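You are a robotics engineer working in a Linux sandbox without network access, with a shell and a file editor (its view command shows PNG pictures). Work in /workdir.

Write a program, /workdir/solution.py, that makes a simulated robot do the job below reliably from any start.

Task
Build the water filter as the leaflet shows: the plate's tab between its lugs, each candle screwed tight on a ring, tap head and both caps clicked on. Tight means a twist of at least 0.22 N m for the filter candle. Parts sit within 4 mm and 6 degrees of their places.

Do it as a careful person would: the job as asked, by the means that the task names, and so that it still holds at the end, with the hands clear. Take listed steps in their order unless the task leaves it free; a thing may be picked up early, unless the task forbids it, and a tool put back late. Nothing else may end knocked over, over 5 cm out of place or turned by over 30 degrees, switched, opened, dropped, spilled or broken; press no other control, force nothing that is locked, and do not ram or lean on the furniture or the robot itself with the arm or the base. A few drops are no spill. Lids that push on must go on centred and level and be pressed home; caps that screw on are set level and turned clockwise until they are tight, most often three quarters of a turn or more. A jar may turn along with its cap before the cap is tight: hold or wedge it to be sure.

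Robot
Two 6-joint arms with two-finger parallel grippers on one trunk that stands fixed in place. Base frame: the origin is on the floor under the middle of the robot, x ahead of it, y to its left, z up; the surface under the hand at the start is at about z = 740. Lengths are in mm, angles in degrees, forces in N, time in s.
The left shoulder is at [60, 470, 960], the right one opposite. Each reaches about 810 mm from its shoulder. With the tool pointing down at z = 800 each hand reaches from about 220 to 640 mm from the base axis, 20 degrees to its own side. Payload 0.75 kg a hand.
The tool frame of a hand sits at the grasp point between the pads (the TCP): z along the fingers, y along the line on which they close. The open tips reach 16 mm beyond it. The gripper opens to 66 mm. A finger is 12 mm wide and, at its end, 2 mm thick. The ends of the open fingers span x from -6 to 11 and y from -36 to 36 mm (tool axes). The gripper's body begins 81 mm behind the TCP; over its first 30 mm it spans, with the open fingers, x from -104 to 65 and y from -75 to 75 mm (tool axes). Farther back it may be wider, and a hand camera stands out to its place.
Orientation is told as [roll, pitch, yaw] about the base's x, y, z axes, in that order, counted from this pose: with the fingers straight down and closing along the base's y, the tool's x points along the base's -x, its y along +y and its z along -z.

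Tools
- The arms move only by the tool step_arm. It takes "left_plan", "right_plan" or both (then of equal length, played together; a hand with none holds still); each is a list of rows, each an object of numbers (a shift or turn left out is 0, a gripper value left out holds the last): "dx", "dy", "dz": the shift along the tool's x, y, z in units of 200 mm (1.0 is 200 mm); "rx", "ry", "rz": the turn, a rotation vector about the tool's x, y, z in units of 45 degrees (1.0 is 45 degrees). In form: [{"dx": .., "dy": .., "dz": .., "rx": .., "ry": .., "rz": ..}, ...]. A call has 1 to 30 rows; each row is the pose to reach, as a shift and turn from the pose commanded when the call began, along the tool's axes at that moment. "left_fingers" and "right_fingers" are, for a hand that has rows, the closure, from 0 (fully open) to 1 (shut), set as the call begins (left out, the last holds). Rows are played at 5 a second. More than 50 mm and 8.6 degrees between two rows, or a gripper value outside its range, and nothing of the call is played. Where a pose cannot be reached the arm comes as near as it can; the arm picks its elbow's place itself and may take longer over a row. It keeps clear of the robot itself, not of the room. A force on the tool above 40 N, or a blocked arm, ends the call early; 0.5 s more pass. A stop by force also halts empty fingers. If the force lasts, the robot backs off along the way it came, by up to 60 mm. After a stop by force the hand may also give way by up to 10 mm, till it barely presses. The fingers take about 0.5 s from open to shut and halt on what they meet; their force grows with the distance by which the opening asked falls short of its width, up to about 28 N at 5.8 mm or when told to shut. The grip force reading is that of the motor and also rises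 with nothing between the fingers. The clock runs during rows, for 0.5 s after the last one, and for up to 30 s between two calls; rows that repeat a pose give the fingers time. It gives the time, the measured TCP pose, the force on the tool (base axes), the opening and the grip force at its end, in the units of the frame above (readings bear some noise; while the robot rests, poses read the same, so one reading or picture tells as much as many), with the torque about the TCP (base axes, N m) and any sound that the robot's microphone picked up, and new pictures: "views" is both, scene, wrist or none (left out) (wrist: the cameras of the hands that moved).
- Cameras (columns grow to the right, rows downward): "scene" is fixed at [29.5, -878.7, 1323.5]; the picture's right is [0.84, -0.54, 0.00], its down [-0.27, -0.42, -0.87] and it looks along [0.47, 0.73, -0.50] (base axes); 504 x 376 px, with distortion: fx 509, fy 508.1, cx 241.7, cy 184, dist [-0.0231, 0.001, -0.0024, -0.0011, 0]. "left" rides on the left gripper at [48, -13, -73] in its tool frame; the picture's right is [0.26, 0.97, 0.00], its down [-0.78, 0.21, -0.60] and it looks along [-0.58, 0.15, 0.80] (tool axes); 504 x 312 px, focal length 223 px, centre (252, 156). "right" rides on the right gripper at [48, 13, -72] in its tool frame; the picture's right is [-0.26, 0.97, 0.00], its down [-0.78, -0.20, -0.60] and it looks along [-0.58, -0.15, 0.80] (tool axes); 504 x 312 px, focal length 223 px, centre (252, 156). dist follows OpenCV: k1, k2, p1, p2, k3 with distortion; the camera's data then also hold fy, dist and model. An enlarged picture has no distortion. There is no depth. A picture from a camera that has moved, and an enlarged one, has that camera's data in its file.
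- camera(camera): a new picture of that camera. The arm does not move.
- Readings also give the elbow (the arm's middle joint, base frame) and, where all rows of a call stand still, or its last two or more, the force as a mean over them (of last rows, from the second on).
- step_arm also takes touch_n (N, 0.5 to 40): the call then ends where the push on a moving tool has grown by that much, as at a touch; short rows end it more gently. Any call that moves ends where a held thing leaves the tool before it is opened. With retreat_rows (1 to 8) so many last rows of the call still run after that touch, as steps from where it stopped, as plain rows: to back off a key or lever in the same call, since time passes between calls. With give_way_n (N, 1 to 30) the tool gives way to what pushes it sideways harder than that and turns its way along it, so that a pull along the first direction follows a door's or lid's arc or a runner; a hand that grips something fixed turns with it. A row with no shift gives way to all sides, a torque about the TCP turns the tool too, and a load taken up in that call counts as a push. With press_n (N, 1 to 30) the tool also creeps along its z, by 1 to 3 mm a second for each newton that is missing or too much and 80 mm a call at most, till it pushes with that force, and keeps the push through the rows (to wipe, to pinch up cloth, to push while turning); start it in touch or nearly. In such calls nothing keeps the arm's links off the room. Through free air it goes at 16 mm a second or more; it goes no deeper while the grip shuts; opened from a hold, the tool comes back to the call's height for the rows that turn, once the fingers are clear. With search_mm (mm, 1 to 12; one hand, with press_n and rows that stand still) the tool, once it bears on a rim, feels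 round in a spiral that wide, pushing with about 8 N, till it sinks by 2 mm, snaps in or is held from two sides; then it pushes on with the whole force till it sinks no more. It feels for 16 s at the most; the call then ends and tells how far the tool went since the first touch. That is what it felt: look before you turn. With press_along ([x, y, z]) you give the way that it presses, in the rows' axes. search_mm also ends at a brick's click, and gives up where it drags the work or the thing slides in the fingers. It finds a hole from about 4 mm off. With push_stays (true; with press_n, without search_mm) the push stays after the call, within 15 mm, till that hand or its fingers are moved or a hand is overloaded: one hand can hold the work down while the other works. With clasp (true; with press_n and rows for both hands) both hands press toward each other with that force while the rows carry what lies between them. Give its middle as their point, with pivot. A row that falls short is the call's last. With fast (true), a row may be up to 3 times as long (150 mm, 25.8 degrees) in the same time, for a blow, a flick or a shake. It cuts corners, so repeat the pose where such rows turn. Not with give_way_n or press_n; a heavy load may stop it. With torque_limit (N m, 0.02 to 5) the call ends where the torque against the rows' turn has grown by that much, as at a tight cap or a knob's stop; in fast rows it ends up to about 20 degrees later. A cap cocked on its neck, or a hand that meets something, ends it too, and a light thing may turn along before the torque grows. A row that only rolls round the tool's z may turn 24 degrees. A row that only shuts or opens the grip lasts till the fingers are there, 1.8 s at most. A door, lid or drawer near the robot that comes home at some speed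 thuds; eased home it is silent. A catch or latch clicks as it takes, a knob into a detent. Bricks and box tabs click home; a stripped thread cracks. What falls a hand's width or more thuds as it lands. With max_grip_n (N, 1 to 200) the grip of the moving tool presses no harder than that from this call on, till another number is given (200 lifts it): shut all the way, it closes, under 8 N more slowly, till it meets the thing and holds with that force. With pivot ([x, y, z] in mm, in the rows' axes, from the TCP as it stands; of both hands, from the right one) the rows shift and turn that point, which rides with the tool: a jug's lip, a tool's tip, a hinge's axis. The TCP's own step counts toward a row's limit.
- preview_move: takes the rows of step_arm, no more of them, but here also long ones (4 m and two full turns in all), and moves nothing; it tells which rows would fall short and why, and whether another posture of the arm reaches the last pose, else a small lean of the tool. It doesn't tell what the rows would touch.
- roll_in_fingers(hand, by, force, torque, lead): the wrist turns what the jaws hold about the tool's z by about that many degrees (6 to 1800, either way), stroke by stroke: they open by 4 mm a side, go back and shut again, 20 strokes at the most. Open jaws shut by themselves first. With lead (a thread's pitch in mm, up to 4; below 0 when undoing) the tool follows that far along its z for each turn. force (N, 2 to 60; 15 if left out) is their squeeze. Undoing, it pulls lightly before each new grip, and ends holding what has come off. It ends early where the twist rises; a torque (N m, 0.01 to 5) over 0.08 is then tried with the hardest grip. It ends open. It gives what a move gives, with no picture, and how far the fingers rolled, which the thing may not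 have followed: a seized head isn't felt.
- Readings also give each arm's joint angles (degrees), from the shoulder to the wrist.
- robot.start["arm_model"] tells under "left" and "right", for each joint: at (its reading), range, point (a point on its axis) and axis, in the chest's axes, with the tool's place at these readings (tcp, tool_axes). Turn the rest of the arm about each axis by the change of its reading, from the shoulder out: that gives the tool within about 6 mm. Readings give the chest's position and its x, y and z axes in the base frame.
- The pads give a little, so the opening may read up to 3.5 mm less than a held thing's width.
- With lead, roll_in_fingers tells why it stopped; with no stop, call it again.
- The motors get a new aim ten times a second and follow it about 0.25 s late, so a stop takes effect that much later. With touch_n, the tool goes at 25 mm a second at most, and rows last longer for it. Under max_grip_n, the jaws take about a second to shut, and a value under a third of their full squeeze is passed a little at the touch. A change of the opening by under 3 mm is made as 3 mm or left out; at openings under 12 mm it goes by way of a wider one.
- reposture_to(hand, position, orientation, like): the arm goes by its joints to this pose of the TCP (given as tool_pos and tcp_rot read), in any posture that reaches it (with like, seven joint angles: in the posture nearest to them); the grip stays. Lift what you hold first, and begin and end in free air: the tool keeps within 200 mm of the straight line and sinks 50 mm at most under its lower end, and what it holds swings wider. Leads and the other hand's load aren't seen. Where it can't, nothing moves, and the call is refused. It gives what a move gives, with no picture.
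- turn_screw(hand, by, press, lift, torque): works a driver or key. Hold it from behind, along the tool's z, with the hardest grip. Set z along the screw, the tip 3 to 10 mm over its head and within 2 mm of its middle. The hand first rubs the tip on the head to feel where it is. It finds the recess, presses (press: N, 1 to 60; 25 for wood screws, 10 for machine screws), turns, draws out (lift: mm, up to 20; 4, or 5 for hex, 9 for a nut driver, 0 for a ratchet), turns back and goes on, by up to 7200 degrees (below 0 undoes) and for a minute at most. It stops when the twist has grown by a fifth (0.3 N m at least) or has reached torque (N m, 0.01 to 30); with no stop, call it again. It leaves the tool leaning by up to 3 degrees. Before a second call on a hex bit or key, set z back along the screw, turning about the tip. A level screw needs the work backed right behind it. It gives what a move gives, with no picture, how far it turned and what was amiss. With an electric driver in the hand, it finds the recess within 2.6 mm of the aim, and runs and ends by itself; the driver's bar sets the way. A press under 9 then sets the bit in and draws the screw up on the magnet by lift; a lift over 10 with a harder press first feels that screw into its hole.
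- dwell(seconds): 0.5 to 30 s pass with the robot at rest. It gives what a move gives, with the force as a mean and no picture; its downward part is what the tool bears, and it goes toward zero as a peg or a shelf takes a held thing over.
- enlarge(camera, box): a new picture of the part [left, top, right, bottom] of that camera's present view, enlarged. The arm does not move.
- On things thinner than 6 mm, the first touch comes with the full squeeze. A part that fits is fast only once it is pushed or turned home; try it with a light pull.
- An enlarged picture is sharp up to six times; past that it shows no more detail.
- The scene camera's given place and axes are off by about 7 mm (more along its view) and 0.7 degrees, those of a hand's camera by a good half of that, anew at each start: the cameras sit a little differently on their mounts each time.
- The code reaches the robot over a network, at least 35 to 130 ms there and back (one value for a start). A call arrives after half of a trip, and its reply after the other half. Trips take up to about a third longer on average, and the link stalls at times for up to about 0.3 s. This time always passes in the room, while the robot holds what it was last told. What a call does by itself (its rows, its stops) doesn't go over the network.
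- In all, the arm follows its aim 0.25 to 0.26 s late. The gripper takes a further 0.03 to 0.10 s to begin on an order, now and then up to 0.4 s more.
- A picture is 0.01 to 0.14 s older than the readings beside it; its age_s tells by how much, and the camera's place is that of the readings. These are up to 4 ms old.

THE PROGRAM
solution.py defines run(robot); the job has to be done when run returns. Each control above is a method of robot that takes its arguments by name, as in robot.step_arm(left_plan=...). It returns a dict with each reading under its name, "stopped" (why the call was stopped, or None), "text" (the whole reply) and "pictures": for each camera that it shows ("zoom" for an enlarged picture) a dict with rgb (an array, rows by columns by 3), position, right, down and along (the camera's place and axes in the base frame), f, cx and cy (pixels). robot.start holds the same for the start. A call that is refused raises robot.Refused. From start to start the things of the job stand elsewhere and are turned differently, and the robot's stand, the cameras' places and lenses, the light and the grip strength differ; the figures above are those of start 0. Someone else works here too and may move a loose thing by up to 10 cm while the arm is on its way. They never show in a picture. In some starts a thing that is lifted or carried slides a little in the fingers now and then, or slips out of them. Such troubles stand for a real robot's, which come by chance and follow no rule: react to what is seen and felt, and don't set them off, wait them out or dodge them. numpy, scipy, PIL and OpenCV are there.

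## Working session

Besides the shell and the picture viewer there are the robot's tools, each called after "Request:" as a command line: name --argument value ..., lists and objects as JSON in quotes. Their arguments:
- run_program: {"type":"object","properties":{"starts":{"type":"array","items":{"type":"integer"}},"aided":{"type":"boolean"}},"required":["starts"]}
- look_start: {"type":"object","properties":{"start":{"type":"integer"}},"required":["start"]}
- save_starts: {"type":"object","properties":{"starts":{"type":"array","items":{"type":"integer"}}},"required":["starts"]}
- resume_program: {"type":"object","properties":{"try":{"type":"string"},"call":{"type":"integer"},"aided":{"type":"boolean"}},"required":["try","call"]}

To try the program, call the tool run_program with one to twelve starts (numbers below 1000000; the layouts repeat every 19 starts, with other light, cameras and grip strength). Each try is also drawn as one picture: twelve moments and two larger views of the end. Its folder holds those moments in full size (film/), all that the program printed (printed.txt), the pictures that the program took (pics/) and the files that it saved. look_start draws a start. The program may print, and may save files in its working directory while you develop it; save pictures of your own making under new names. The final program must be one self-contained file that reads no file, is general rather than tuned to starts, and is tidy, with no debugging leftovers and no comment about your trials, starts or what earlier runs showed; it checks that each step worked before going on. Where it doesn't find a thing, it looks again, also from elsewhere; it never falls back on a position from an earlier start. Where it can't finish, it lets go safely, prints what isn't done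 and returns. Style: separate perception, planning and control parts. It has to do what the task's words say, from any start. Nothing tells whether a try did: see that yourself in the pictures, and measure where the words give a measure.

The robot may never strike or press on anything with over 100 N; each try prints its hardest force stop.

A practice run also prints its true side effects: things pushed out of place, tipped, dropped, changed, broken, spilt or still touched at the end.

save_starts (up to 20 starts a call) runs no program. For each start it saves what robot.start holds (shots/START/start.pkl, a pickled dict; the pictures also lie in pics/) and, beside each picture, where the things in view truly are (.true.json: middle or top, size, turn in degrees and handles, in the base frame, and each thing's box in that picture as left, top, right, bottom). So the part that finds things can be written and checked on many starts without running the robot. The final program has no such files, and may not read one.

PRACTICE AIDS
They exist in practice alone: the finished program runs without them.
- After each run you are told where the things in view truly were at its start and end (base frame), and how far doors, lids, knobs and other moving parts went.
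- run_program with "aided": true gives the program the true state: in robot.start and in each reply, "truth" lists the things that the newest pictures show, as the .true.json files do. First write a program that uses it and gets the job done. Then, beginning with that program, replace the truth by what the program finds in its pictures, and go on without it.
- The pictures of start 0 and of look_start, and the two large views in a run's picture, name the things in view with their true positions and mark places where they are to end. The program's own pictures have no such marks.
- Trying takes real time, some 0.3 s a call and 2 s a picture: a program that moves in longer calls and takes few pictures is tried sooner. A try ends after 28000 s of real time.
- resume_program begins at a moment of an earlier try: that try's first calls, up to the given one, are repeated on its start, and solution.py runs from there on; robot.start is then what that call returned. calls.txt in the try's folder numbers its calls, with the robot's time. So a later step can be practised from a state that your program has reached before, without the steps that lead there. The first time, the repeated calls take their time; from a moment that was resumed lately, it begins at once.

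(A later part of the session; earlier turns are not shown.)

```bash
cd /workdir; python3 -c "
import cv2, numpy as np
im=cv2.imread('shots/0/pics/000_scene.png'); cv2.imwrite('/tmp/a.png',cv2.resize(im,None,fx=3,fy=3,interpolation=cv2.INTER_CUBIC))
im=cv2.imread('shots/0/pics/000_left.png'); cv2.imwrite('/tmp/b.png',cv2.resize(im,None,fx=3,fy=3,interpolation=cv2.INTER_CUBIC))
ims=[cv2.imread(f'shots/{i}/pics/000_scene.png') for i in range(19)]+[np.zeros((376,504,3),np.uint8)]
cv2.imwrite('/tmp/c.png',np.vstack([np.hstack(ims[i*3:i*3+3]) for i in range(3)]))
cv2.imwrite('/tmp/d.png',np.vstack([np.hstack(ims[9+i*4:9+i*4+4]) for i in range(2)]))
"
python3 - <<'E'
import json
for s in range(19):
    seen={}
    for c in ['scene','left','right']:
        for t in json.load(open(f'/workdir/shots/{s}/pics/000_{c}.true.json'))['things']:
            seen[(t['name'],tuple(t['centre']))]=t
    print('START',s)
    for k,t in seen.items(): print('   ',t['name'],t['centre'],t['size'],t['yaw'],t['tilt'],t['foot_top_z'], {a:b for a,b in t.items() if a not in ('name','centre','size','yaw','tilt','foot_top_z','box')} or '')
E
```

```text
START 0
    filter tank [483.0, -94.0, 848.0] [176.0, 253.0, 193.0] -88.0 0 [752.0, 945.0] 
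    candle plate [514.0, 113.0, 780.0] [172.0, 190.0, 57.0] -88.0 0 [752.0, 809.0] 
    sealing ring [401.0, -212.0, 762.0] [34.0, 34.0, 5.0] -88.0 0 [760.0, 765.0] 
    sealing ring [403.0, -282.0, 762.0] [34.0, 34.0, 5.0] -88.0 0 [760.0, 765.0] 
    sealing ring [406.0, -352.0, 762.0] [34.0, 34.0, 5.0] -88.0 0 [760.0, 765.0] 
    filter barrel [571.0, -299.0, 819.0] [164.0, 164.0, 135.0] -92.0 0 [752.0, 887.0] 
    filter lid [359.0, 232.0, 766.0] [170.0, 170.0, 29.0] -88.0 0 [752.0, 781.0] 
    strainer cup [581.0, 346.0, 768.0] [56.0, 53.0, 42.0] 53.0 25 [733.0, 803.0] 
    filter candle [589.0, -439.0, 776.0] [49.0, 49.0, 103.0] 11.0 90 [745.0, 807.0] 
    filter candle [505.0, -441.0, 776.0] [49.0, 49.0, 103.0] -34.0 90 [742.0, 809.0] 
    filter candle [400.0, -433.0, 776.0] [49.0, 49.0, 103.0] 108.0 90 [743.0, 809.0] 
    dust cap [320.0, 97.0, 760.0] [56.0, 56.0, 16.0] -13.0 0 [752.0, 768.0] 
    tap head [338.0, -4.0, 766.0] [29.0, 29.0, 28.0] -88.0 0 [752.0, 780.0] 
    vent cap [351.0, -246.0, 761.0] [22.0, 22.0, 18.0] -16.0 0 [752.0, 770.0] 
    black work board [451.0, -95.0, 754.0] [840.0, 340.0, 28.0] -88.0 0 [740.0, 768.0] 
START 1
    filter tank [515.0, -38.0, 848.0] [176.0, 253.0, 193.0] -89.0 0 [752.0, 945.0] 
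    candle plate [551.0, 168.0, 780.0] [172.0, 190.0, 57.0] -89.0 0 [752.0, 809.0] 
    sealing ring [430.0, -154.0, 762.0] [34.0, 34.0, 5.0] -89.0 0 [760.0, 765.0] 
    sealing ring [431.0, -224.0, 762.0] [34.0, 34.0, 5.0] -89.0 0 [760.0, 765.0] 
    sealing ring [432.0, -294.0, 762.0] [34.0, 34.0, 5.0] -89.0 0 [760.0, 765.0] 
    filter barrel [567.0, -252.0, 819.0] [164.0, 164.0, 135.0] -89.0 0 [752.0, 887.0] 
    filter lid [398.0, 290.0, 766.0] [170.0, 170.0, 29.0] -89.0 0 [752.0, 781.0] 
    strainer cup [608.0, 327.0, 773.0] [56.0, 53.0, 42.0] 147.0 0 [752.0, 794.0] 
    filter candle [530.0, -389.0, 776.0] [49.0, 49.0, 103.0] 82.0 90 [751.0, 801.0] 
    filter candle [424.0, -402.0, 776.0] [49.0, 49.0, 103.0] 118.0 90 [751.0, 801.0] 
    dust cap [361.0, 155.0, 760.0] [56.0, 56.0, 16.0] -99.0 0 [752.0, 768.0] 
    tap head [372.0, 55.0, 766.0] [29.0, 29.0, 28.0] -89.0 0 [752.0, 780.0] 
    vent cap [361.0, -190.0, 761.0] [22.0, 22.0, 18.0] -89.0 0 [752.0, 770.0] 
    black work board [483.0, -38.0, 754.0] [840.0, 340.0, 28.0] -89.0 0 [740.0, 768.0] 
START 2
    filter tank [585.0, 96.0, 848.0] [176.0, 253.0, 193.0] -89.0 0 [752.0, 945.0] 
    candle plate [620.0, 302.0, 780.0] [172.0, 190.0, 57.0] -89.0 0 [752.0, 809.0] 
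    sealing ring [502.0, -21.0, 762.0] [34.0, 34.0, 5.0] -89.0 0 [760.0, 765.0] 
    sealing ring [503.0, -91.0, 762.0] [34.0, 34.0, 5.0] -89.0 0 [760.0, 765.0] 
    sealing ring [505.0, -161.0, 762.0] [34.0, 34.0, 5.0] -89.0 0 [760.0, 765.0] 
    filter barrel [678.0, -117.0, 819.0] [164.0, 164.0, 135.0] 40.0 0 [752.0, 887.0] 
    filter lid [475.0, 521.0, 765.0] [170.0, 170.0, 29.0] 71.0 8 [735.0, 796.0] 
    strainer cup [659.0, 490.0, 773.0] [56.0, 53.0, 42.0] -22.0 0 [752.0, 794.0] 
    filter candle [699.0, -288.0, 776.0] [49.0, 49.0, 103.0] -162.0 90 [751.0, 801.0] 
    filter candle [587.0, -274.0, 803.0] [49.0, 49.0, 103.0] -89.0 0 [752.0, 855.0] 
    filter candle [493.0, -277.0, 803.0] [49.0, 49.0, 103.0] -89.0 0 [752.0, 855.0] 
    dust cap [435.0, 277.0, 760.0] [56.0, 56.0, 16.0] -89.0 0 [752.0, 768.0] 
    tap head [442.0, 187.0, 766.0] [29.0, 29.0, 28.0] -89.0 0 [752.0, 780.0] 
    vent cap [459.0, -68.0, 761.0] [22.0, 22.0, 18.0] 30.0 0 [752.0, 770.0] 
    black work board [554.0, 95.0, 754.0] [840.0, 340.0, 28.0] -89.0 0 [740.0, 768.0] 
START 3
    filter tank [468.0, 66.0, 848.0] [176.0, 253.0, 193.0] -92.0 0 [752.0, 945.0] 
    candle plate [514.0, 270.0, 780.0] [172.0, 190.0, 57.0] -92.0 0 [752.0, 809.0] 
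    sealing ring [378.0, -46.0, 762.0] [34.0, 34.0, 5.0] -92.0 0 [760.0, 765.0] 
    sealing ring [376.0, -116.0, 762.0] [34.0, 34.0, 5.0] -92.0 0 [760.0, 765.0] 
    sealing ring [374.0, -186.0, 762.0] [34.0, 34.0, 5.0] -92.0 0 [760.0, 765.0] 
    filter barrel [571.0, -178.0, 819.0] [164.0, 164.0, 135.0] -5.0 0 [752.0, 887.0] 
    filter lid [344.0, 485.0, 765.0] [170.0, 170.0, 29.0] 175.0 8 [736.0, 793.0] 
    strainer cup [558.0, 459.0, 773.0] [56.0, 53.0, 42.0] 24.0 0 [752.0, 794.0] 
    filter candle [546.0, -306.0, 803.0] [49.0, 49.0, 103.0] -92.0 0 [752.0, 855.0] 
    filter candle [451.0, -304.0, 803.0] [49.0, 49.0, 103.0] -92.0 0 [752.0, 855.0] 
    filter candle [371.0, -322.0, 776.0] [49.0, 49.0, 103.0] -115.0 90 [751.0, 801.0] 
    dust cap [327.0, 255.0, 760.0] [56.0, 56.0, 16.0] -92.0 0 [752.0, 768.0] 
    tap head [329.0, 165.0, 766.0] [29.0, 29.0, 28.0] -92.0 0 [752.0, 780.0] 
    vent cap [307.0, -79.0, 761.0] [22.0, 22.0, 18.0] -92.0 0 [752.0, 770.0] 
    black work board [437.0, 67.0, 754.0] [840.0, 340.0, 28.0] -92.0 0 [740.0, 768.0] 
START 4
    filter tank [568.0, -44.0, 848.0] [176.0, 253.0, 193.0] -89.0 0 [752.0, 945.0] 
    candle plate [605.0, 162.0, 780.0] [172.0, 190.0, 57.0] -89.0 0 [752.0, 809.0] 
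    sealing ring [482.0, -160.0, 762.0] [34.0, 34.0, 5.0] -89.0 0 [760.0, 765.0] 
    sealing ring [483.0, -230.0, 762.0] [34.0, 34.0, 5.0] -89.0 0 [760.0, 765.0] 
    sealing ring [484.0, -300.0, 762.0] [34.0, 34.0, 5.0] -89.0 0 [760.0, 765.0] 
    filter barrel [606.0, -247.0, 819.0] [164.0, 164.0, 135.0] 88.0 0 [752.0, 887.0] 
    filter lid [484.0, 356.0, 766.0] [170.0, 170.0, 29.0] -91.0 0 [752.0, 781.0] 
    strainer cup [651.0, 355.0, 773.0] [56.0, 53.0, 42.0] -50.0 0 [752.0, 794.0] 
    filter candle [660.0, -413.0, 803.0] [49.0, 49.0, 103.0] -89.0 0 [752.0, 855.0] 
    filter candle [570.0, -392.0, 776.0] [49.0, 49.0, 103.0] -162.0 90 [751.0, 801.0] 
    filter candle [470.0, -415.0, 803.0] [49.0, 49.0, 103.0] -89.0 0 [752.0, 855.0] 
    dust cap [438.0, 158.0, 760.0] [56.0, 56.0, 16.0] -72.0 0 [752.0, 768.0] 
    tap head [425.0, 50.0, 766.0] [29.0, 29.0, 28.0] -89.0 0 [752.0, 780.0] 
    vent cap [413.0, -195.0, 761.0] [22.0, 22.0, 18.0] -89.0 0 [752.0, 770.0] 
    black work board [536.0, -44.0, 754.0] [840.0, 340.0, 28.0] -89.0 0 [740.0, 768.0] 
START 5
    filter tank [521.0, -23.0, 848.0] [176.0, 253.0, 193.0] -90.0 0 [752.0, 945.0] 
    candle plate [560.0, 182.0, 780.0] [172.0, 190.0, 57.0] -90.0 0 [752.0, 809.0] 
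    sealing ring [435.0, -139.0, 762.0] [34.0, 34.0, 5.0] -90.0 0 [760.0, 765.0] 
    sealing ring [436.0, -209.0, 762.0] [34.0, 34.0, 5.0] -90.0 0 [760.0, 765.0] 
    sealing ring [436.0, -279.0, 762.0] [34.0, 34.0, 5.0] -90.0 0 [760.0, 765.0] 
    filter barrel [571.0, -238.0, 819.0] [164.0, 164.0, 135.0] -90.0 0 [752.0, 887.0] 
    filter lid [445.0, 384.0, 766.0] [170.0, 170.0, 29.0] 12.0 0 [752.0, 781.0] 
    strainer cup [612.0, 336.0, 773.0] [56.0, 53.0, 42.0] 158.0 0 [752.0, 794.0] 
    filter candle [612.0, -393.0, 803.0] [49.0, 49.0, 103.0] -90.0 0 [752.0, 855.0] 
    filter candle [517.0, -393.0, 803.0] [49.0, 49.0, 103.0] -90.0 0 [752.0, 855.0] 
    filter candle [422.0, -394.0, 803.0] [49.0, 49.0, 103.0] -90.0 0 [752.0, 855.0] 
    dust cap [374.0, 161.0, 760.0] [56.0, 56.0, 16.0] -90.0 0 [752.0, 768.0] 
    tap head [379.0, 71.0, 766.0] [29.0, 29.0, 28.0] -90.0 0 [752.0, 780.0] 
    vent cap [366.0, -174.0, 761.0] [22.0, 22.0, 18.0] -90.0 0 [752.0, 770.0] 
    black work board [490.0, -23.0, 754.0] [840.0, 340.0, 28.0] -90.0 0 [740.0, 768.0] 
START 6
    filter tank [511.0, 59.0, 848.0] [176.0, 253.0, 193.0] 87.0 0 [752.0, 945.0] 
    candle plate [531.0, 260.0, 780.0] [172.0, 190.0, 57.0] -93.0 0 [752.0, 809.0] 
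    sealing ring [390.0, -54.0, 762.0] [34.0, 34.0, 5.0] -93.0 0 [760.0, 765.0] 
    sealing ring [387.0, -124.0, 762.0] [34.0, 34.0, 5.0] -93.0 0 [760.0, 765.0] 
    sealing ring [384.0, -194.0, 762.0] [34.0, 34.0, 5.0] -93.0 0 [760.0, 765.0] 
    filter barrel [520.0, -160.0, 819.0] [164.0, 164.0, 135.0] -93.0 0 [752.0, 887.0] 
    filter lid [386.0, 392.0, 766.0] [170.0, 170.0, 29.0] -93.0 0 [752.0, 781.0] 
    strainer cup [528.0, 423.0, 773.0] [56.0, 53.0, 42.0] -175.0 0 [752.0, 794.0] 
    filter candle [553.0, -317.0, 803.0] [49.0, 49.0, 103.0] -93.0 0 [752.0, 855.0] 
    filter candle [465.0, -303.0, 776.0] [49.0, 49.0, 103.0] -45.0 90 [751.0, 801.0] 
    filter candle [363.0, -308.0, 803.0] [49.0, 49.0, 103.0] -93.0 0 [752.0, 855.0] 
    dust cap [344.0, 249.0, 760.0] [56.0, 56.0, 16.0] -93.0 0 [752.0, 768.0] 
    tap head [345.0, 158.0, 766.0] [29.0, 29.0, 28.0] -93.0 0 [752.0, 780.0] 
    vent cap [348.0, -73.0, 761.0] [22.0, 22.0, 18.0] -92.0 0 [752.0, 770.0] 
    black work board [450.0, 58.0, 754.0] [840.0, 340.0, 28.0] -93.0 0 [740.0, 768.0] 
START 7
    filter tank [587.0, 35.0, 848.0] [176.0, 253.0, 193.0] -88.0 0 [752.0, 945.0] 
    candle plate [618.0, 241.0, 780.0] [172.0, 190.0, 57.0] -88.0 0 [752.0, 809.0] 
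    sealing ring [505.0, -84.0, 762.0] [34.0, 34.0, 5.0] -88.0 0 [760.0, 765.0] 
    sealing ring [508.0, -154.0, 762.0] [34.0, 34.0, 5.0] -88.0 0 [760.0, 765.0] 
    sealing ring [511.0, -224.0, 762.0] [34.0, 34.0, 5.0] -88.0 0 [760.0, 765.0] 
    filter barrel [644.0, -178.0, 819.0] [164.0, 164.0, 135.0] -88.0 0 [752.0, 887.0] 
    filter lid [462.0, 360.0, 766.0] [170.0, 170.0, 29.0] -88.0 0 [752.0, 781.0] 
    strainer cup [681.0, 495.0, 765.0] [56.0, 53.0, 42.0] -177.0 81 [724.0, 806.0] 
    filter candle [692.0, -305.0, 776.0] [49.0, 49.0, 103.0] 57.0 90 [751.0, 801.0] 
    filter candle [595.0, -335.0, 803.0] [49.0, 49.0, 103.0] -88.0 0 [752.0, 855.0] 
    filter candle [500.0, -339.0, 803.0] [49.0, 49.0, 103.0] -88.0 0 [752.0, 855.0] 
    dust cap [458.0, 204.0, 760.0] [56.0, 56.0, 16.0] 118.0 0 [752.0, 768.0] 
    tap head [442.0, 124.0, 766.0] [29.0, 29.0, 28.0] -88.0 0 [752.0, 780.0] 
    vent cap [457.0, -122.0, 761.0] [22.0, 22.0, 18.0] 86.0 0 [752.0, 770.0] 
    black work board [555.0, 33.0, 754.0] [840.0, 340.0, 28.0] -88.0 0 [740.0, 768.0] 
START 8
    filter tank [475.0, -18.0, 848.0] [176.0, 253.0, 193.0] -90.0 0 [752.0, 945.0] 
    candle plate [514.0, 187.0, 780.0] [172.0, 190.0, 57.0] -90.0 0 [752.0, 809.0] 
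    sealing ring [388.0, -133.0, 762.0] [34.0, 34.0, 5.0] -90.0 0 [760.0, 765.0] 
    sealing ring [389.0, -203.0, 762.0] [34.0, 34.0, 5.0] -90.0 0 [760.0, 765.0] 
    sealing ring [389.0, -273.0, 762.0] [34.0, 34.0, 5.0] -90.0 0 [760.0, 765.0] 
    filter barrel [548.0, -230.0, 819.0] [164.0, 164.0, 135.0] 28.0 0 [752.0, 887.0] 
    filter lid [340.0, 409.0, 764.0] [170.0, 170.0, 29.0] -171.0 8 [738.0, 790.0] 
    strainer cup [567.0, 344.0, 773.0] [56.0, 53.0, 42.0] -36.0 0 [752.0, 794.0] 
    filter candle [576.0, -383.0, 776.0] [49.0, 49.0, 103.0] 111.0 90 [751.0, 801.0] 
    filter candle [469.0, -388.0, 803.0] [49.0, 49.0, 103.0] -90.0 0 [752.0, 855.0] 
    filter candle [374.0, -388.0, 803.0] [49.0, 49.0, 103.0] -90.0 0 [752.0, 855.0] 
    dust cap [331.0, 154.0, 760.0] [56.0, 56.0, 16.0] -54.0 0 [752.0, 768.0] 
    tap head [333.0, 77.0, 766.0] [29.0, 29.0, 28.0] -90.0 0 [752.0, 780.0] 
    vent cap [318.0, -168.0, 761.0] [22.0, 22.0, 18.0] -90.0 0 [752.0, 770.0] 
    black work board [443.0, -18.0, 754.0] [840.0, 340.0, 28.0] -90.0 0 [740.0, 768.0] 
START 9
    filter tank [482.0, 33.0, 848.0] [176.0, 253.0, 193.0] -87.0 0 [752.0, 945.0] 
    candle plate [511.0, 240.0, 780.0] [172.0, 190.0, 57.0] -87.0 0 [752.0, 809.0] 
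    sealing ring [401.0, -86.0, 762.0] [34.0, 34.0, 5.0] -87.0 0 [760.0, 765.0] 
    sealing ring [405.0, -156.0, 762.0] [34.0, 34.0, 5.0] -87.0 0 [760.0, 765.0] 
    sealing ring [409.0, -226.0, 762.0] [34.0, 34.0, 5.0] -87.0 0 [760.0, 765.0] 
    filter barrel [600.0, -166.0, 819.0] [164.0, 164.0, 135.0] 170.0 0 [752.0, 887.0] 
    filter lid [354.0, 357.0, 766.0] [170.0, 170.0, 29.0] -87.0 0 [752.0, 781.0] 
    strainer cup [505.0, 441.0, 773.0] [56.0, 53.0, 42.0] -44.0 0 [752.0, 794.0] 
    filter candle [571.0, -347.0, 776.0] [49.0, 49.0, 103.0] 90.0 90 [751.0, 801.0] 
    filter candle [494.0, -337.0, 803.0] [49.0, 49.0, 103.0] -87.0 0 [752.0, 855.0] 
    filter candle [399.0, -342.0, 803.0] [49.0, 49.0, 103.0] -87.0 0 [752.0, 855.0] 
    dust cap [326.0, 210.0, 760.0] [56.0, 56.0, 16.0] -87.0 0 [752.0, 768.0] 
    tap head [336.0, 121.0, 766.0] [29.0, 29.0, 28.0] -87.0 0 [752.0, 780.0] 
    vent cap [333.0, -125.0, 761.0] [22.0, 22.0, 18.0] -87.0 0 [752.0, 770.0] 
    black work board [450.0, 31.0, 754.0] [840.0, 340.0, 28.0] -87.0 0 [740.0, 768.0] 
START 10
    filter tank [594.0, 90.0, 848.0] [176.0, 253.0, 193.0] -90.0 0 [752.0, 945.0] 
    candle plate [633.0, 295.0, 780.0] [172.0, 190.0, 57.0] -90.0 0 [752.0, 809.0] 
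    sealing ring [508.0, -25.0, 762.0] [34.0, 34.0, 5.0] -90.0 0 [760.0, 765.0] 
    sealing ring [508.0, -95.0, 762.0] [34.0, 34.0, 5.0] -90.0 0 [760.0, 765.0] 
    sealing ring [509.0, -165.0, 762.0] [34.0, 34.0, 5.0] -90.0 0 [760.0, 765.0] 
    filter barrel [656.0, -135.0, 819.0] [164.0, 164.0, 135.0] 158.0 0 [752.0, 887.0] 
    filter lid [465.0, 507.0, 766.0] [170.0, 170.0, 29.0] 163.0 0 [752.0, 781.0] 
    strainer cup [685.0, 507.0, 773.0] [56.0, 53.0, 42.0] 39.0 0 [752.0, 794.0] 
    filter candle [684.0, -280.0, 803.0] [49.0, 49.0, 103.0] -90.0 0 [752.0, 855.0] 
    filter candle [596.0, -296.0, 776.0] [49.0, 49.0, 103.0] 76.0 90 [751.0, 801.0] 
    filter candle [494.0, -280.0, 803.0] [49.0, 49.0, 103.0] -90.0 0 [752.0, 855.0] 
    dust cap [447.0, 274.0, 760.0] [56.0, 56.0, 16.0] -90.0 0 [752.0, 768.0] 
    tap head [452.0, 184.0, 766.0] [29.0, 29.0, 28.0] -90.0 0 [752.0, 780.0] 
    vent cap [438.0, -61.0, 761.0] [22.0, 22.0, 18.0] -90.0 0 [752.0, 770.0] 
    black work board [563.0, 90.0, 754.0] [840.0, 340.0, 28.0] -90.0 0 [740.0, 768.0] 
START 11
    filter tank [487.0, 12.0, 848.0] [176.0, 253.0, 193.0] -88.0 0 [752.0, 945.0] 
    candle plate [521.0, 218.0, 780.0] [172.0, 190.0, 57.0] -88.0 0 [752.0, 809.0] 
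    sealing ring [404.0, -106.0, 762.0] [34.0, 34.0, 5.0] -88.0 0 [760.0, 765.0] 
    sealing ring [406.0, -176.0, 762.0] [34.0, 34.0, 5.0] -88.0 0 [760.0, 765.0] 
    sealing ring [408.0, -246.0, 762.0] [34.0, 34.0, 5.0] -88.0 0 [760.0, 765.0] 
    filter barrel [568.0, -195.0, 819.0] [164.0, 164.0, 135.0] -110.0 0 [752.0, 887.0] 
    filter lid [366.0, 338.0, 766.0] [170.0, 170.0, 29.0] -88.0 0 [752.0, 781.0] 
    strainer cup [532.0, 415.0, 773.0] [56.0, 53.0, 42.0] -57.0 0 [752.0, 794.0] 
    filter candle [586.0, -356.0, 803.0] [49.0, 49.0, 103.0] -88.0 0 [752.0, 855.0] 
    filter candle [497.0, -345.0, 776.0] [49.0, 49.0, 103.0] 0.0 90 [751.0, 801.0] 
    filter candle [396.0, -361.0, 803.0] [49.0, 49.0, 103.0] -88.0 0 [752.0, 855.0] 
    dust cap [336.0, 193.0, 760.0] [56.0, 56.0, 16.0] -88.0 0 [752.0, 768.0] 
    tap head [343.0, 103.0, 766.0] [29.0, 29.0, 28.0] -88.0 0 [752.0, 780.0] 
    vent cap [335.0, -143.0, 761.0] [22.0, 22.0, 18.0] -88.0 0 [752.0, 770.0] 
    black work board [456.0, 11.0, 754.0] [840.0, 340.0, 28.0] -88.0 0 [740.0, 768.0] 
START 12
    filter tank [536.0, -10.0, 848.0] [176.0, 253.0, 193.0] -88.0 0 [752.0, 945.0] 
    candle plate [570.0, 196.0, 780.0] [172.0, 190.0, 57.0] -88.0 0 [752.0, 809.0] 
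    sealing ring [453.0, -127.0, 762.0] [34.0, 34.0, 5.0] -88.0 0 [760.0, 765.0] 
    sealing ring [454.0, -197.0, 762.0] [34.0, 34.0, 5.0] -88.0 0 [760.0, 765.0] 
    sealing ring [456.0, -267.0, 762.0] [34.0, 34.0, 5.0] -88.0 0 [760.0, 765.0] 
    filter barrel [574.0, -249.0, 819.0] [164.0, 164.0, 135.0] 1.0 0 [752.0, 887.0] 
    filter lid [401.0, 404.0, 766.0] [170.0, 170.0, 29.0] 177.0 0 [752.0, 781.0] 
    strainer cup [631.0, 361.0, 773.0] [56.0, 53.0, 42.0] -143.0 0 [752.0, 794.0] 
    filter candle [634.0, -377.0, 803.0] [49.0, 49.0, 103.0] -88.0 0 [752.0, 855.0] 
    filter candle [537.0, -397.0, 776.0] [49.0, 49.0, 103.0] 149.0 90 [751.0, 801.0] 
    filter candle [459.0, -382.0, 776.0] [49.0, 49.0, 103.0] 85.0 90 [751.0, 801.0] 
    dust cap [384.0, 171.0, 760.0] [56.0, 56.0, 16.0] -88.0 0 [752.0, 768.0] 
    tap head [392.0, 81.0, 766.0] [29.0, 29.0, 28.0] -88.0 0 [752.0, 780.0] 
    vent cap [397.0, -147.0, 761.0] [22.0, 22.0, 18.0] 18.0 0 [752.0, 770.0] 
    black work board [504.0, -11.0, 754.0] [840.0, 340.0, 28.0] -88.0 0 [740.0, 768.0] 
START 13
    filter tank [468.0, -68.0, 848.0] [176.0, 253.0, 193.0] -91.0 0 [752.0, 945.0] 
    candle plate [511.0, 136.0, 780.0] [172.0, 190.0, 57.0] -91.0 0 [752.0, 809.0] 
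    sealing ring [379.0, -182.0, 762.0] [34.0, 34.0, 5.0] -91.0 0 [760.0, 765.0] 
    sealing ring [378.0, -252.0, 762.0] [34.0, 34.0, 5.0] -91.0 0 [760.0, 765.0] 
    sealing ring [377.0, -322.0, 762.0] [34.0, 34.0, 5.0] -91.0 0 [760.0, 765.0] 
    filter barrel [531.0, -261.0, 819.0] [164.0, 164.0, 135.0] -87.0 0 [752.0, 887.0] 
    filter lid [362.0, 264.0, 766.0] [170.0, 170.0, 29.0] -91.0 0 [752.0, 781.0] 
    strainer cup [499.0, 323.0, 773.0] [56.0, 53.0, 42.0] -55.0 0 [752.0, 794.0] 
    filter candle [550.0, -440.0, 803.0] [49.0, 49.0, 103.0] -91.0 0 [752.0, 855.0] 
    filter candle [455.0, -438.0, 803.0] [49.0, 49.0, 103.0] -91.0 0 [752.0, 855.0] 
    filter candle [360.0, -437.0, 803.0] [49.0, 49.0, 103.0] -91.0 0 [752.0, 855.0] 
    dust cap [325.0, 119.0, 760.0] [56.0, 56.0, 16.0] -91.0 0 [752.0, 768.0] 
    tap head [328.0, 29.0, 766.0] [29.0, 29.0, 28.0] -91.0 0 [752.0, 780.0] 
    vent cap [289.0, -221.0, 761.0] [22.0, 22.0, 18.0] 57.0 0 [752.0, 770.0] 
    black work board [436.0, -68.0, 754.0] [840.0, 340.0, 28.0] -91.0 0 [740.0, 768.0] 
START 14
    filter tank [464.0, -23.0, 848.0] [176.0, 253.0, 193.0] -89.0 0 [752.0, 945.0] 
    candle plate [501.0, 182.0, 780.0] [172.0, 190.0, 57.0] -89.0 0 [752.0, 809.0] 
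    sealing ring [378.0, -139.0, 762.0] [34.0, 34.0, 5.0] -89.0 0 [760.0, 765.0] 
    sealing ring [379.0, -209.0, 762.0] [34.0, 34.0, 5.0] -89.0 0 [760.0, 765.0] 
    sealing ring [380.0, -279.0, 762.0] [34.0, 34.0, 5.0] -89.0 0 [760.0, 765.0] 
    filter barrel [507.0, -258.0, 819.0] [164.0, 164.0, 135.0] 0.0 0 [752.0, 887.0] 
    filter lid [369.0, 413.0, 764.0] [170.0, 170.0, 29.0] -70.0 8 [736.0, 793.0] 
    strainer cup [585.0, 420.0, 767.0] [56.0, 53.0, 42.0] -110.0 19 [735.0, 798.0] 
    filter candle [556.0, -392.0, 803.0] [49.0, 49.0, 103.0] -89.0 0 [752.0, 855.0] 
    filter candle [461.0, -393.0, 803.0] [49.0, 49.0, 103.0] -89.0 0 [752.0, 855.0] 
    filter candle [366.0, -394.0, 803.0] [49.0, 49.0, 103.0] -89.0 0 [752.0, 855.0] 
    dust cap [316.0, 178.0, 760.0] [56.0, 56.0, 16.0] 0.0 0 [752.0, 768.0] 
    tap head [321.0, 71.0, 766.0] [29.0, 29.0, 28.0] -89.0 0 [752.0, 780.0] 
    vent cap [324.0, -186.0, 761.0] [22.0, 22.0, 18.0] 75.0 0 [752.0, 770.0] 
    black work board [432.0, -23.0, 754.0] [840.0, 340.0, 28.0] -89.0 0 [740.0, 768.0] 
START 15
    filter tank [522.0, 98.0, 848.0] [176.0, 253.0, 193.0] -87.0 0 [752.0, 945.0] 
    candle plate [552.0, 305.0, 780.0] [172.0, 190.0, 57.0] -87.0 0 [752.0, 809.0] 
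    sealing ring [441.0, -21.0, 762.0] [34.0, 34.0, 5.0] -87.0 0 [760.0, 765.0] 
    sealing ring [444.0, -91.0, 762.0] [34.0, 34.0, 5.0] -87.0 0 [760.0, 765.0] 
    sealing ring [447.0, -161.0, 762.0] [34.0, 34.0, 5.0] -87.0 0 [760.0, 765.0] 
    filter barrel [632.0, -133.0, 819.0] [164.0, 164.0, 135.0] -91.0 0 [752.0, 887.0] 
    filter lid [396.0, 423.0, 766.0] [170.0, 170.0, 29.0] -87.0 0 [752.0, 781.0] 
    strainer cup [600.0, 490.0, 773.0] [56.0, 53.0, 42.0] 101.0 0 [752.0, 794.0] 
    filter candle [627.0, -268.0, 803.0] [49.0, 49.0, 103.0] -87.0 0 [752.0, 855.0] 
    filter candle [532.0, -272.0, 803.0] [49.0, 49.0, 103.0] -87.0 0 [752.0, 855.0] 
    filter candle [437.0, -276.0, 803.0] [49.0, 49.0, 103.0] -87.0 0 [752.0, 855.0] 
    dust cap [384.0, 282.0, 760.0] [56.0, 56.0, 16.0] 26.0 0 [752.0, 768.0] 
    tap head [376.0, 187.0, 766.0] [29.0, 29.0, 28.0] -87.0 0 [752.0, 780.0] 
    vent cap [373.0, -59.0, 761.0] [22.0, 22.0, 18.0] -87.0 0 [752.0, 770.0] 
    black work board [491.0, 97.0, 754.0] [840.0, 340.0, 28.0] -87.0 0 [740.0, 768.0] 
START 16
    filter tank [537.0, 83.0, 848.0] [176.0, 253.0, 193.0] -92.0 0 [752.0, 945.0] 
    candle plate [584.0, 286.0, 780.0] [172.0, 190.0, 57.0] -92.0 0 [752.0, 809.0] 
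    sealing ring [447.0, -29.0, 762.0] [34.0, 34.0, 5.0] -92.0 0 [760.0, 765.0] 
    sealing ring [445.0, -99.0, 762.0] [34.0, 34.0, 5.0] -92.0 0 [760.0, 765.0] 
    sealing ring [442.0, -169.0, 762.0] [34.0, 34.0, 5.0] -92.0 0 [760.0, 765.0] 
    filter barrel [578.0, -134.0, 819.0] [164.0, 164.0, 135.0] -92.0 0 [752.0, 887.0] 
    filter lid [437.0, 416.0, 766.0] [170.0, 170.0, 29.0] -92.0 0 [752.0, 781.0] 
    strainer cup [632.0, 492.0, 773.0] [56.0, 53.0, 42.0] -171.0 0 [752.0, 794.0] 
    filter candle [613.0, -290.0, 803.0] [49.0, 49.0, 103.0] -92.0 0 [752.0, 855.0] 
    filter candle [504.0, -265.0, 776.0] [49.0, 49.0, 103.0] 40.0 90 [751.0, 801.0] 
    filter candle [423.0, -284.0, 803.0] [49.0, 49.0, 103.0] -92.0 0 [752.0, 855.0] 
    dust cap [382.0, 271.0, 760.0] [56.0, 56.0, 16.0] -101.0 0 [752.0, 768.0] 
    tap head [399.0, 183.0, 766.0] [29.0, 29.0, 28.0] -92.0 0 [752.0, 780.0] 
    vent cap [388.0, -45.0, 761.0] [22.0, 22.0, 18.0] 133.0 0 [752.0, 770.0] 
    black work board [506.0, 84.0, 754.0] [840.0, 340.0, 28.0] -92.0 0 [740.0, 768.0] 
START 17
    filter tank [475.0, 38.0, 848.0] [176.0, 253.0, 193.0] -88.0 0 [752.0, 945.0] 
    candle plate [506.0, 245.0, 780.0] [172.0, 190.0, 57.0] -88.0 0 [752.0, 809.0] 
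    sealing ring [394.0, -80.0, 762.0] [34.0, 34.0, 5.0] -88.0 0 [760.0, 765.0] 
    sealing ring [396.0, -150.0, 762.0] [34.0, 34.0, 5.0] -88.0 0 [760.0, 765.0] 
    sealing ring [399.0, -220.0, 762.0] [34.0, 34.0, 5.0] -88.0 0 [760.0, 765.0] 
    filter barrel [584.0, -168.0, 819.0] [164.0, 164.0, 135.0] -21.0 0 [752.0, 887.0] 
    filter lid [350.0, 363.0, 766.0] [170.0, 170.0, 29.0] -88.0 0 [752.0, 781.0] 
    strainer cup [591.0, 457.0, 773.0] [56.0, 53.0, 42.0] 74.0 0 [752.0, 794.0] 
    filter candle [579.0, -327.0, 803.0] [49.0, 49.0, 103.0] -88.0 0 [752.0, 855.0] 
    filter candle [481.0, -351.0, 776.0] [49.0, 49.0, 103.0] -21.0 90 [751.0, 801.0] 
    filter candle [389.0, -335.0, 803.0] [49.0, 49.0, 103.0] -88.0 0 [752.0, 855.0] 
    dust cap [321.0, 217.0, 760.0] [56.0, 56.0, 16.0] -88.0 0 [752.0, 768.0] 
    tap head [330.0, 127.0, 766.0] [29.0, 29.0, 28.0] -88.0 0 [752.0, 780.0] 
    vent cap [325.0, -118.0, 761.0] [22.0, 22.0, 18.0] -88.0 0 [752.0, 770.0] 
    black work board [444.0, 37.0, 754.0] [840.0, 340.0, 28.0] -88.0 0 [740.0, 768.0] 
START 18
    filter tank [531.0, 52.0, 848.0] [176.0, 253.0, 193.0] -93.0 0 [752.0, 945.0] 
    candle plate [580.0, 255.0, 780.0] [172.0, 190.0, 57.0] -93.0 0 [752.0, 809.0] 
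    sealing ring [439.0, -58.0, 762.0] [34.0, 34.0, 5.0] -93.0 0 [760.0, 765.0] 
    sealing ring [435.0, -128.0, 762.0] [34.0, 34.0, 5.0] -93.0 0 [760.0, 765.0] 
    sealing ring [432.0, -198.0, 762.0] [34.0, 34.0, 5.0] -93.0 0 [760.0, 765.0] 
    filter barrel [569.0, -165.0, 819.0] [164.0, 164.0, 135.0] -93.0 0 [752.0, 887.0] 
    filter lid [435.0, 387.0, 766.0] [170.0, 170.0, 29.0] -93.0 0 [752.0, 781.0] 
    strainer cup [584.0, 451.0, 773.0] [56.0, 53.0, 42.0] 51.0 0 [752.0, 794.0] 
    filter candle [620.0, -322.0, 776.0] [49.0, 49.0, 103.0] -74.0 90 [751.0, 801.0] 
    filter candle [530.0, -301.0, 776.0] [49.0, 49.0, 103.0] 38.0 90 [751.0, 801.0] 
    filter candle [411.0, -312.0, 803.0] [49.0, 49.0, 103.0] -93.0 0 [752.0, 855.0] 
    dust cap [393.0, 244.0, 760.0] [56.0, 56.0, 16.0] -93.0 0 [752.0, 768.0] 
    tap head [394.0, 154.0, 766.0] [29.0, 29.0, 28.0] -93.0 0 [752.0, 780.0] 
    vent cap [367.0, -90.0, 761.0] [22.0, 22.0, 18.0] -93.0 0 [752.0, 770.0] 
    black work board [499.0, 54.0, 754.0] [840.0, 340.0, 28.0] -93.0 0 [740.0, 768.0] 
```

View /tmp/a.png

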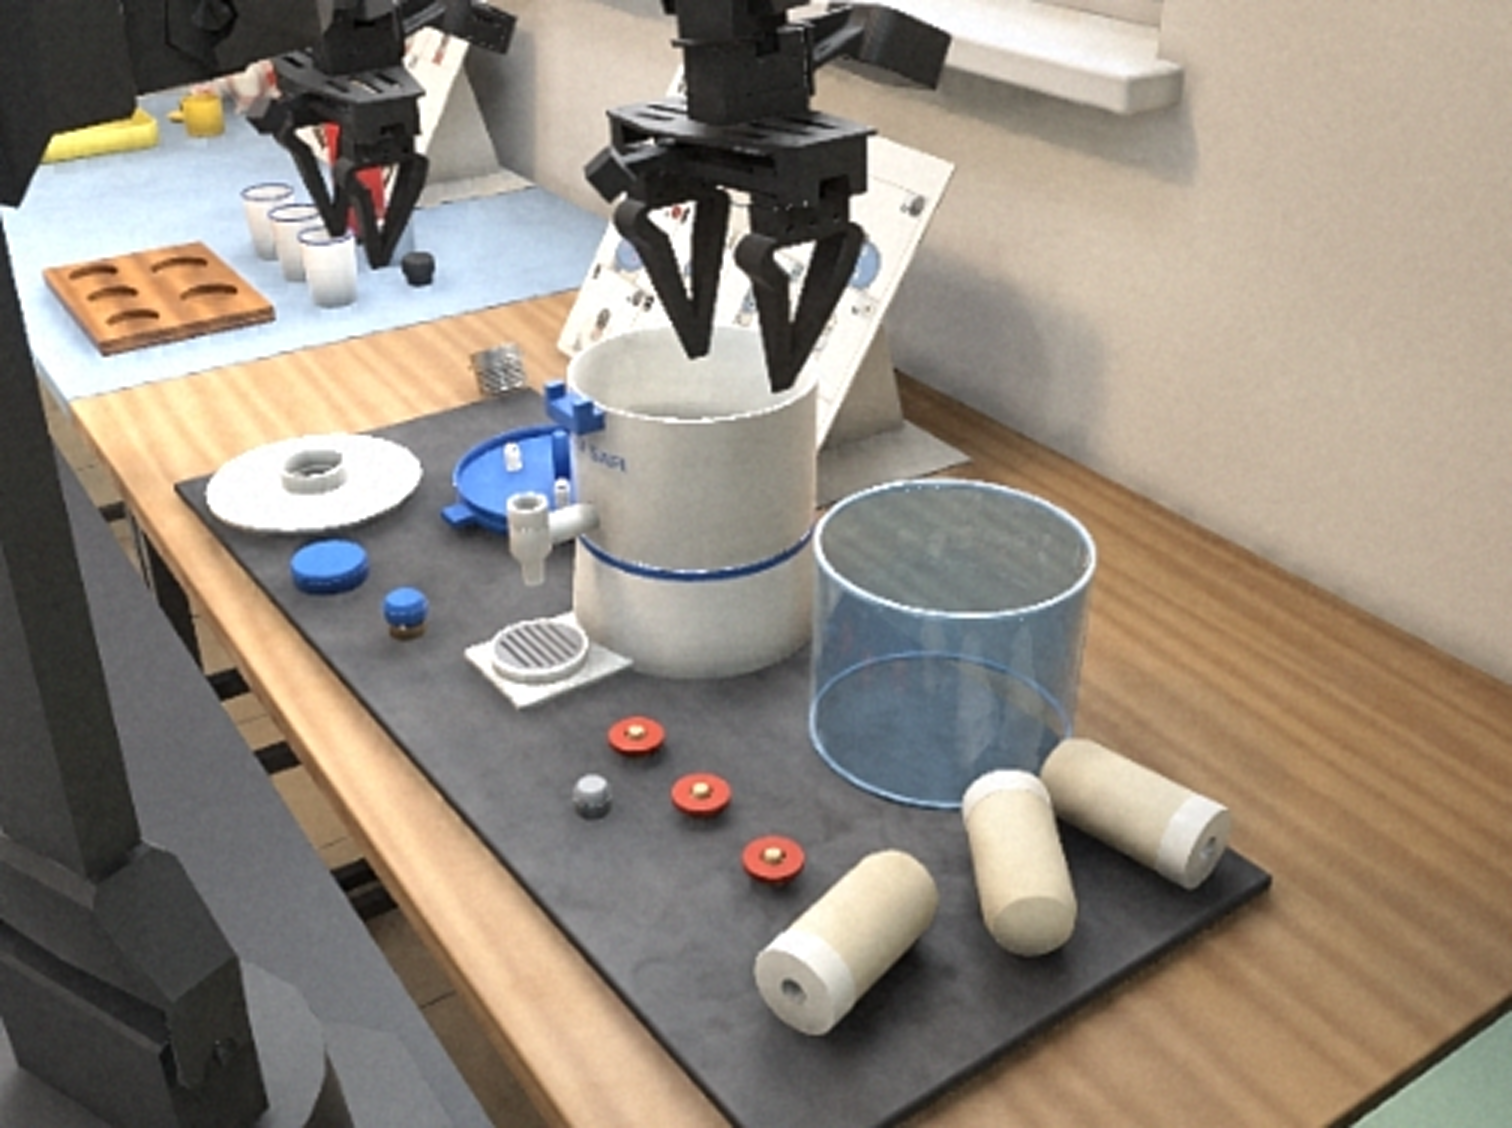

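View /tmp/c.png

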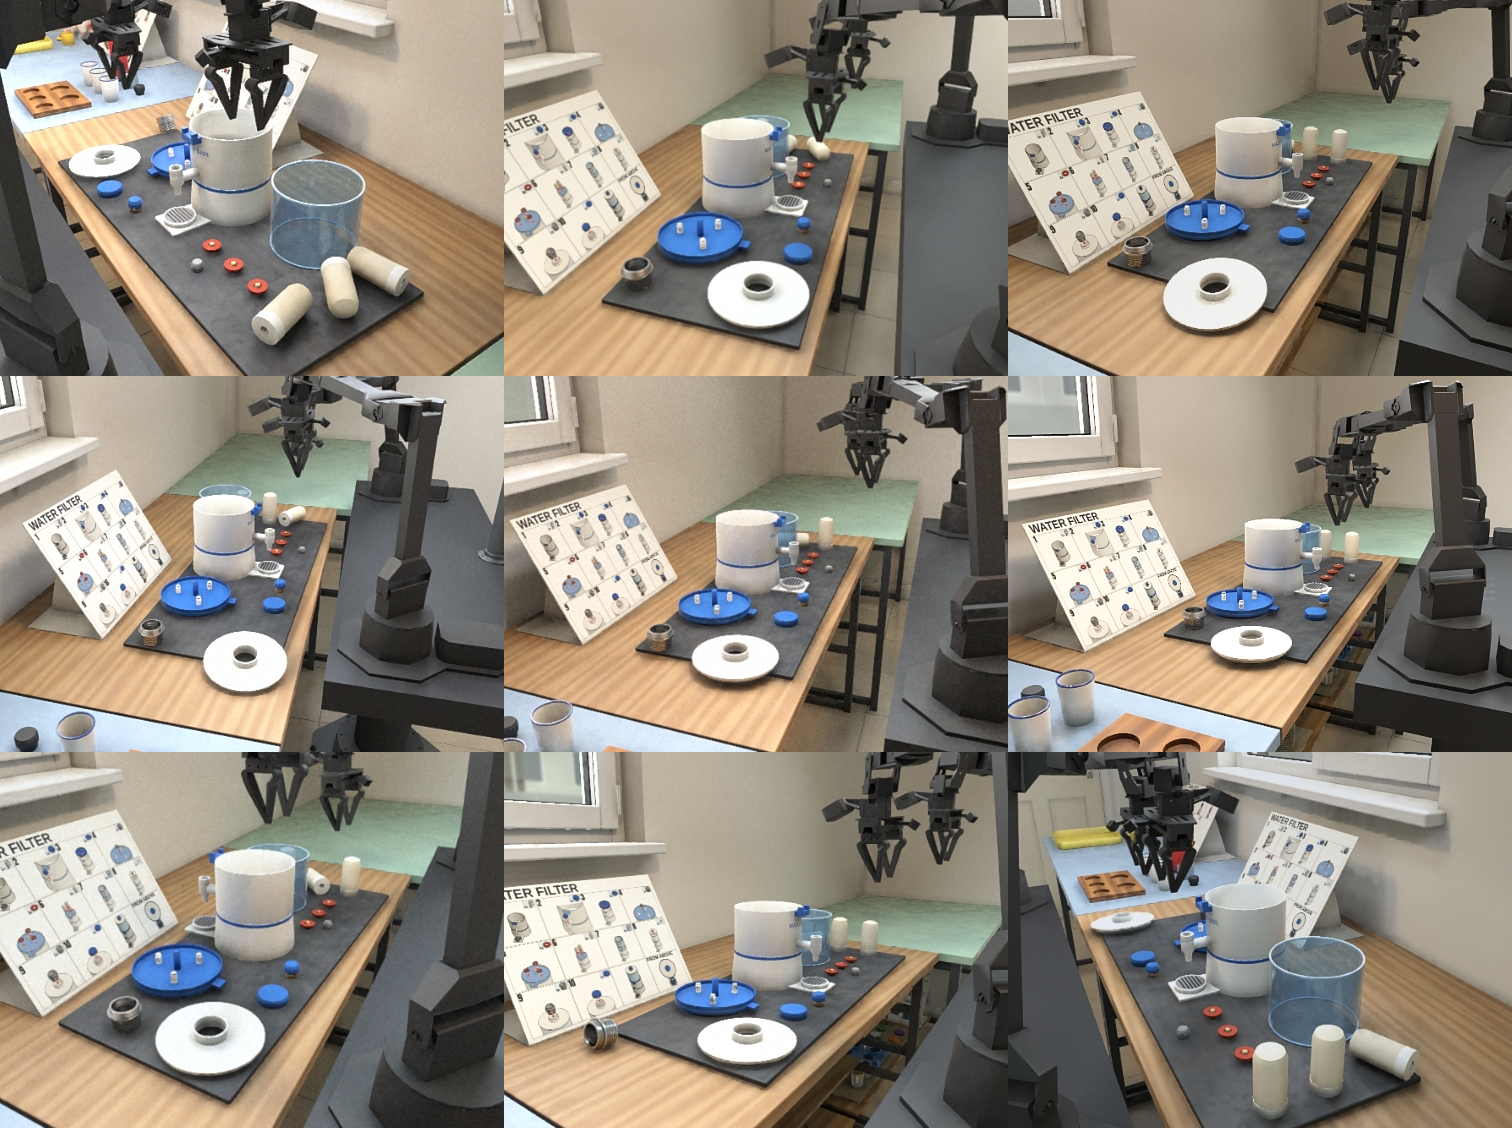

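View /tmp/d.png

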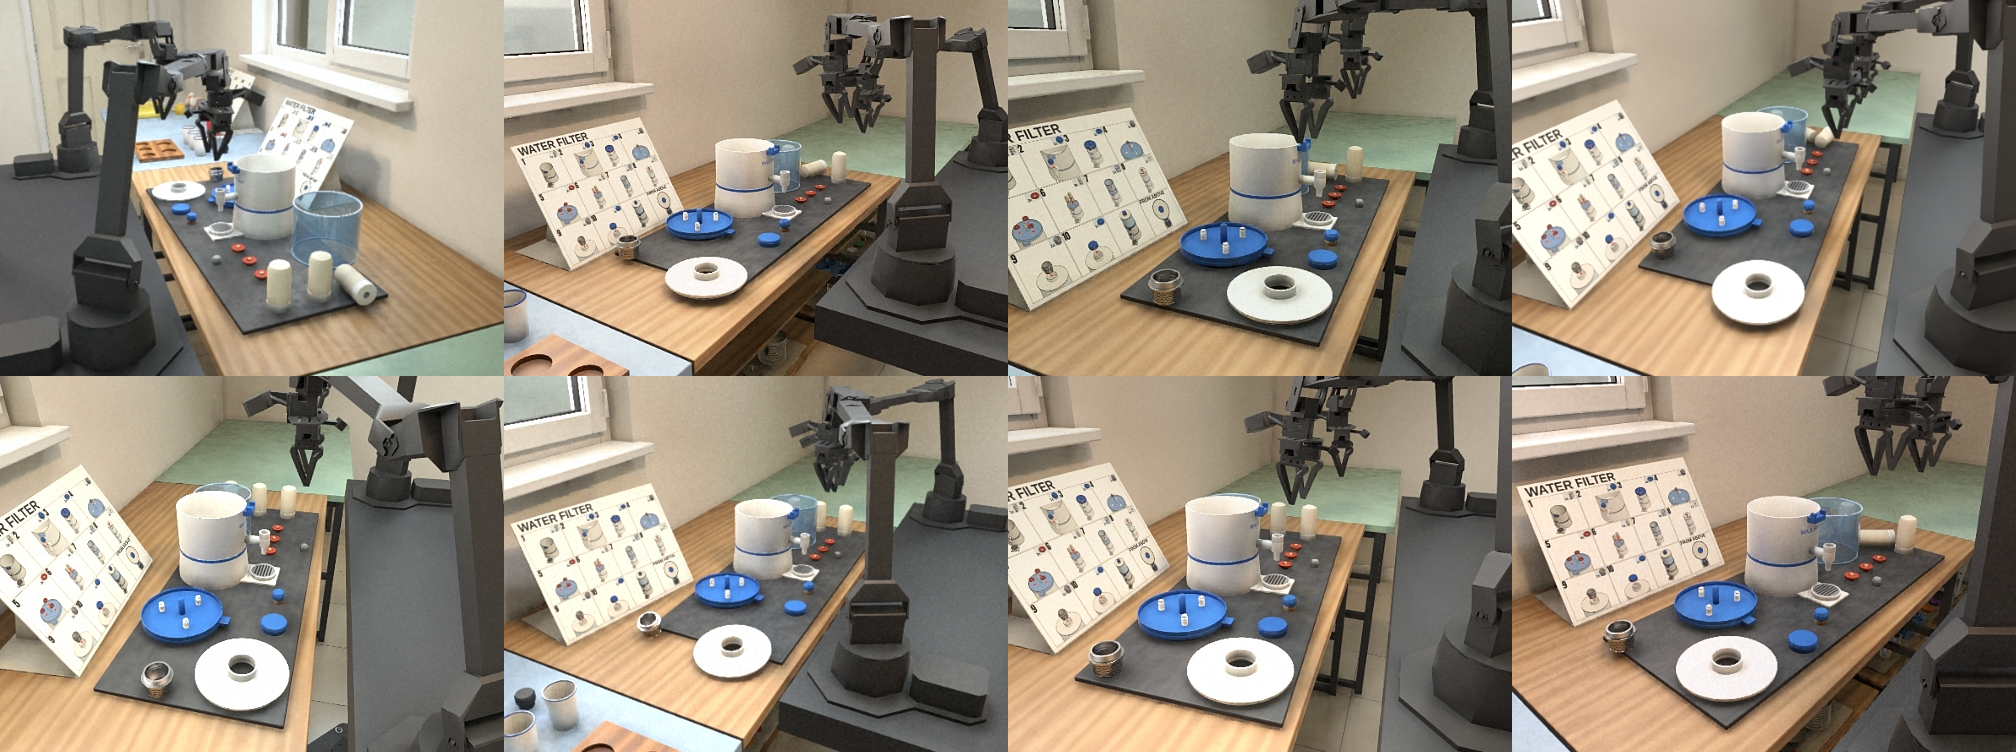

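Request:
look_start --start 5

```text
time: 0.0
left_tool_pos: [327.0, 134.7, 1000.5]
left_tcp_rot: [0.5, 0.5, 0.0]
left_contact_force: [0.3, 0.0, 0.6]
left_moment: [0.02, 0.06, 0.02]
left_grip_width: 66.0
left_grasp_force: 0.1
left_joint angles: [51.4, 14.7, 0.0, 82.0, 0.1, 84.1, 51.4]
left_elbow: [143.0, 365.9, 1235.0]
right_tool_pos: [325.0, -139.9, 1000.8]
right_tcp_rot: [-0.5, 0.5, 0.0]
right_contact_force: [0.0, 0.0, 0.0]
right_moment: [0.03, -0.04, 0.0]
right_grip_width: 66.0
right_grasp_force: 0.1
right_joint angles: [51.2, 13.5, 0.0, 83.6, 0.1, 83.6, 51.2]
right_elbow: [140.3, -370.1, 1238.0]
chest position: [0.2, 0.1, 959.8]
chest axes: [[1.0, 0.0004, 0.0], [-0.0004, 1.0, 0.0], [0.0, 0.0, 1.0]]
pictures: runs/002_start5/pics/000_scene.png, runs/002_start5/pics/000_right.png, runs/002_start5/pics/000_left.png
```

```bash
cd /workdir; cat > solution.py <<'E'
import numpy as np, cv2, pickle
def save(n,p):
    cv2.imwrite(n+'.png', p['rgb'][...,::-1])
def run(robot):
    print(robot.start.keys())
    print(robot.start.get('truth'))
    boxes=[[10,120,200,280],[20,130,110,200],[90,125,180,195],[30,175,120,245],[100,165,190,235],[40,210,130,280],[110,195,200,265],[190,130,330,235],[190,200,290,260],[160,210,220,265],[220,240,300,300],[290,200,340,235],[290,150,380,215]]
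    for i,b in enumerate(boxes):
        r=robot.enlarge(camera='scene',box=b)
        if i==0: print(r['text'], {k:v for k,v in r['pictures']['zoom'].items() if k!='rgb'}, r['pictures']['zoom']['rgb'].shape, r.keys())
        save(f'z{i}',r['pictures']['zoom'])
    print([m for m in dir(robot)])
E
```

```text
(no output)
```

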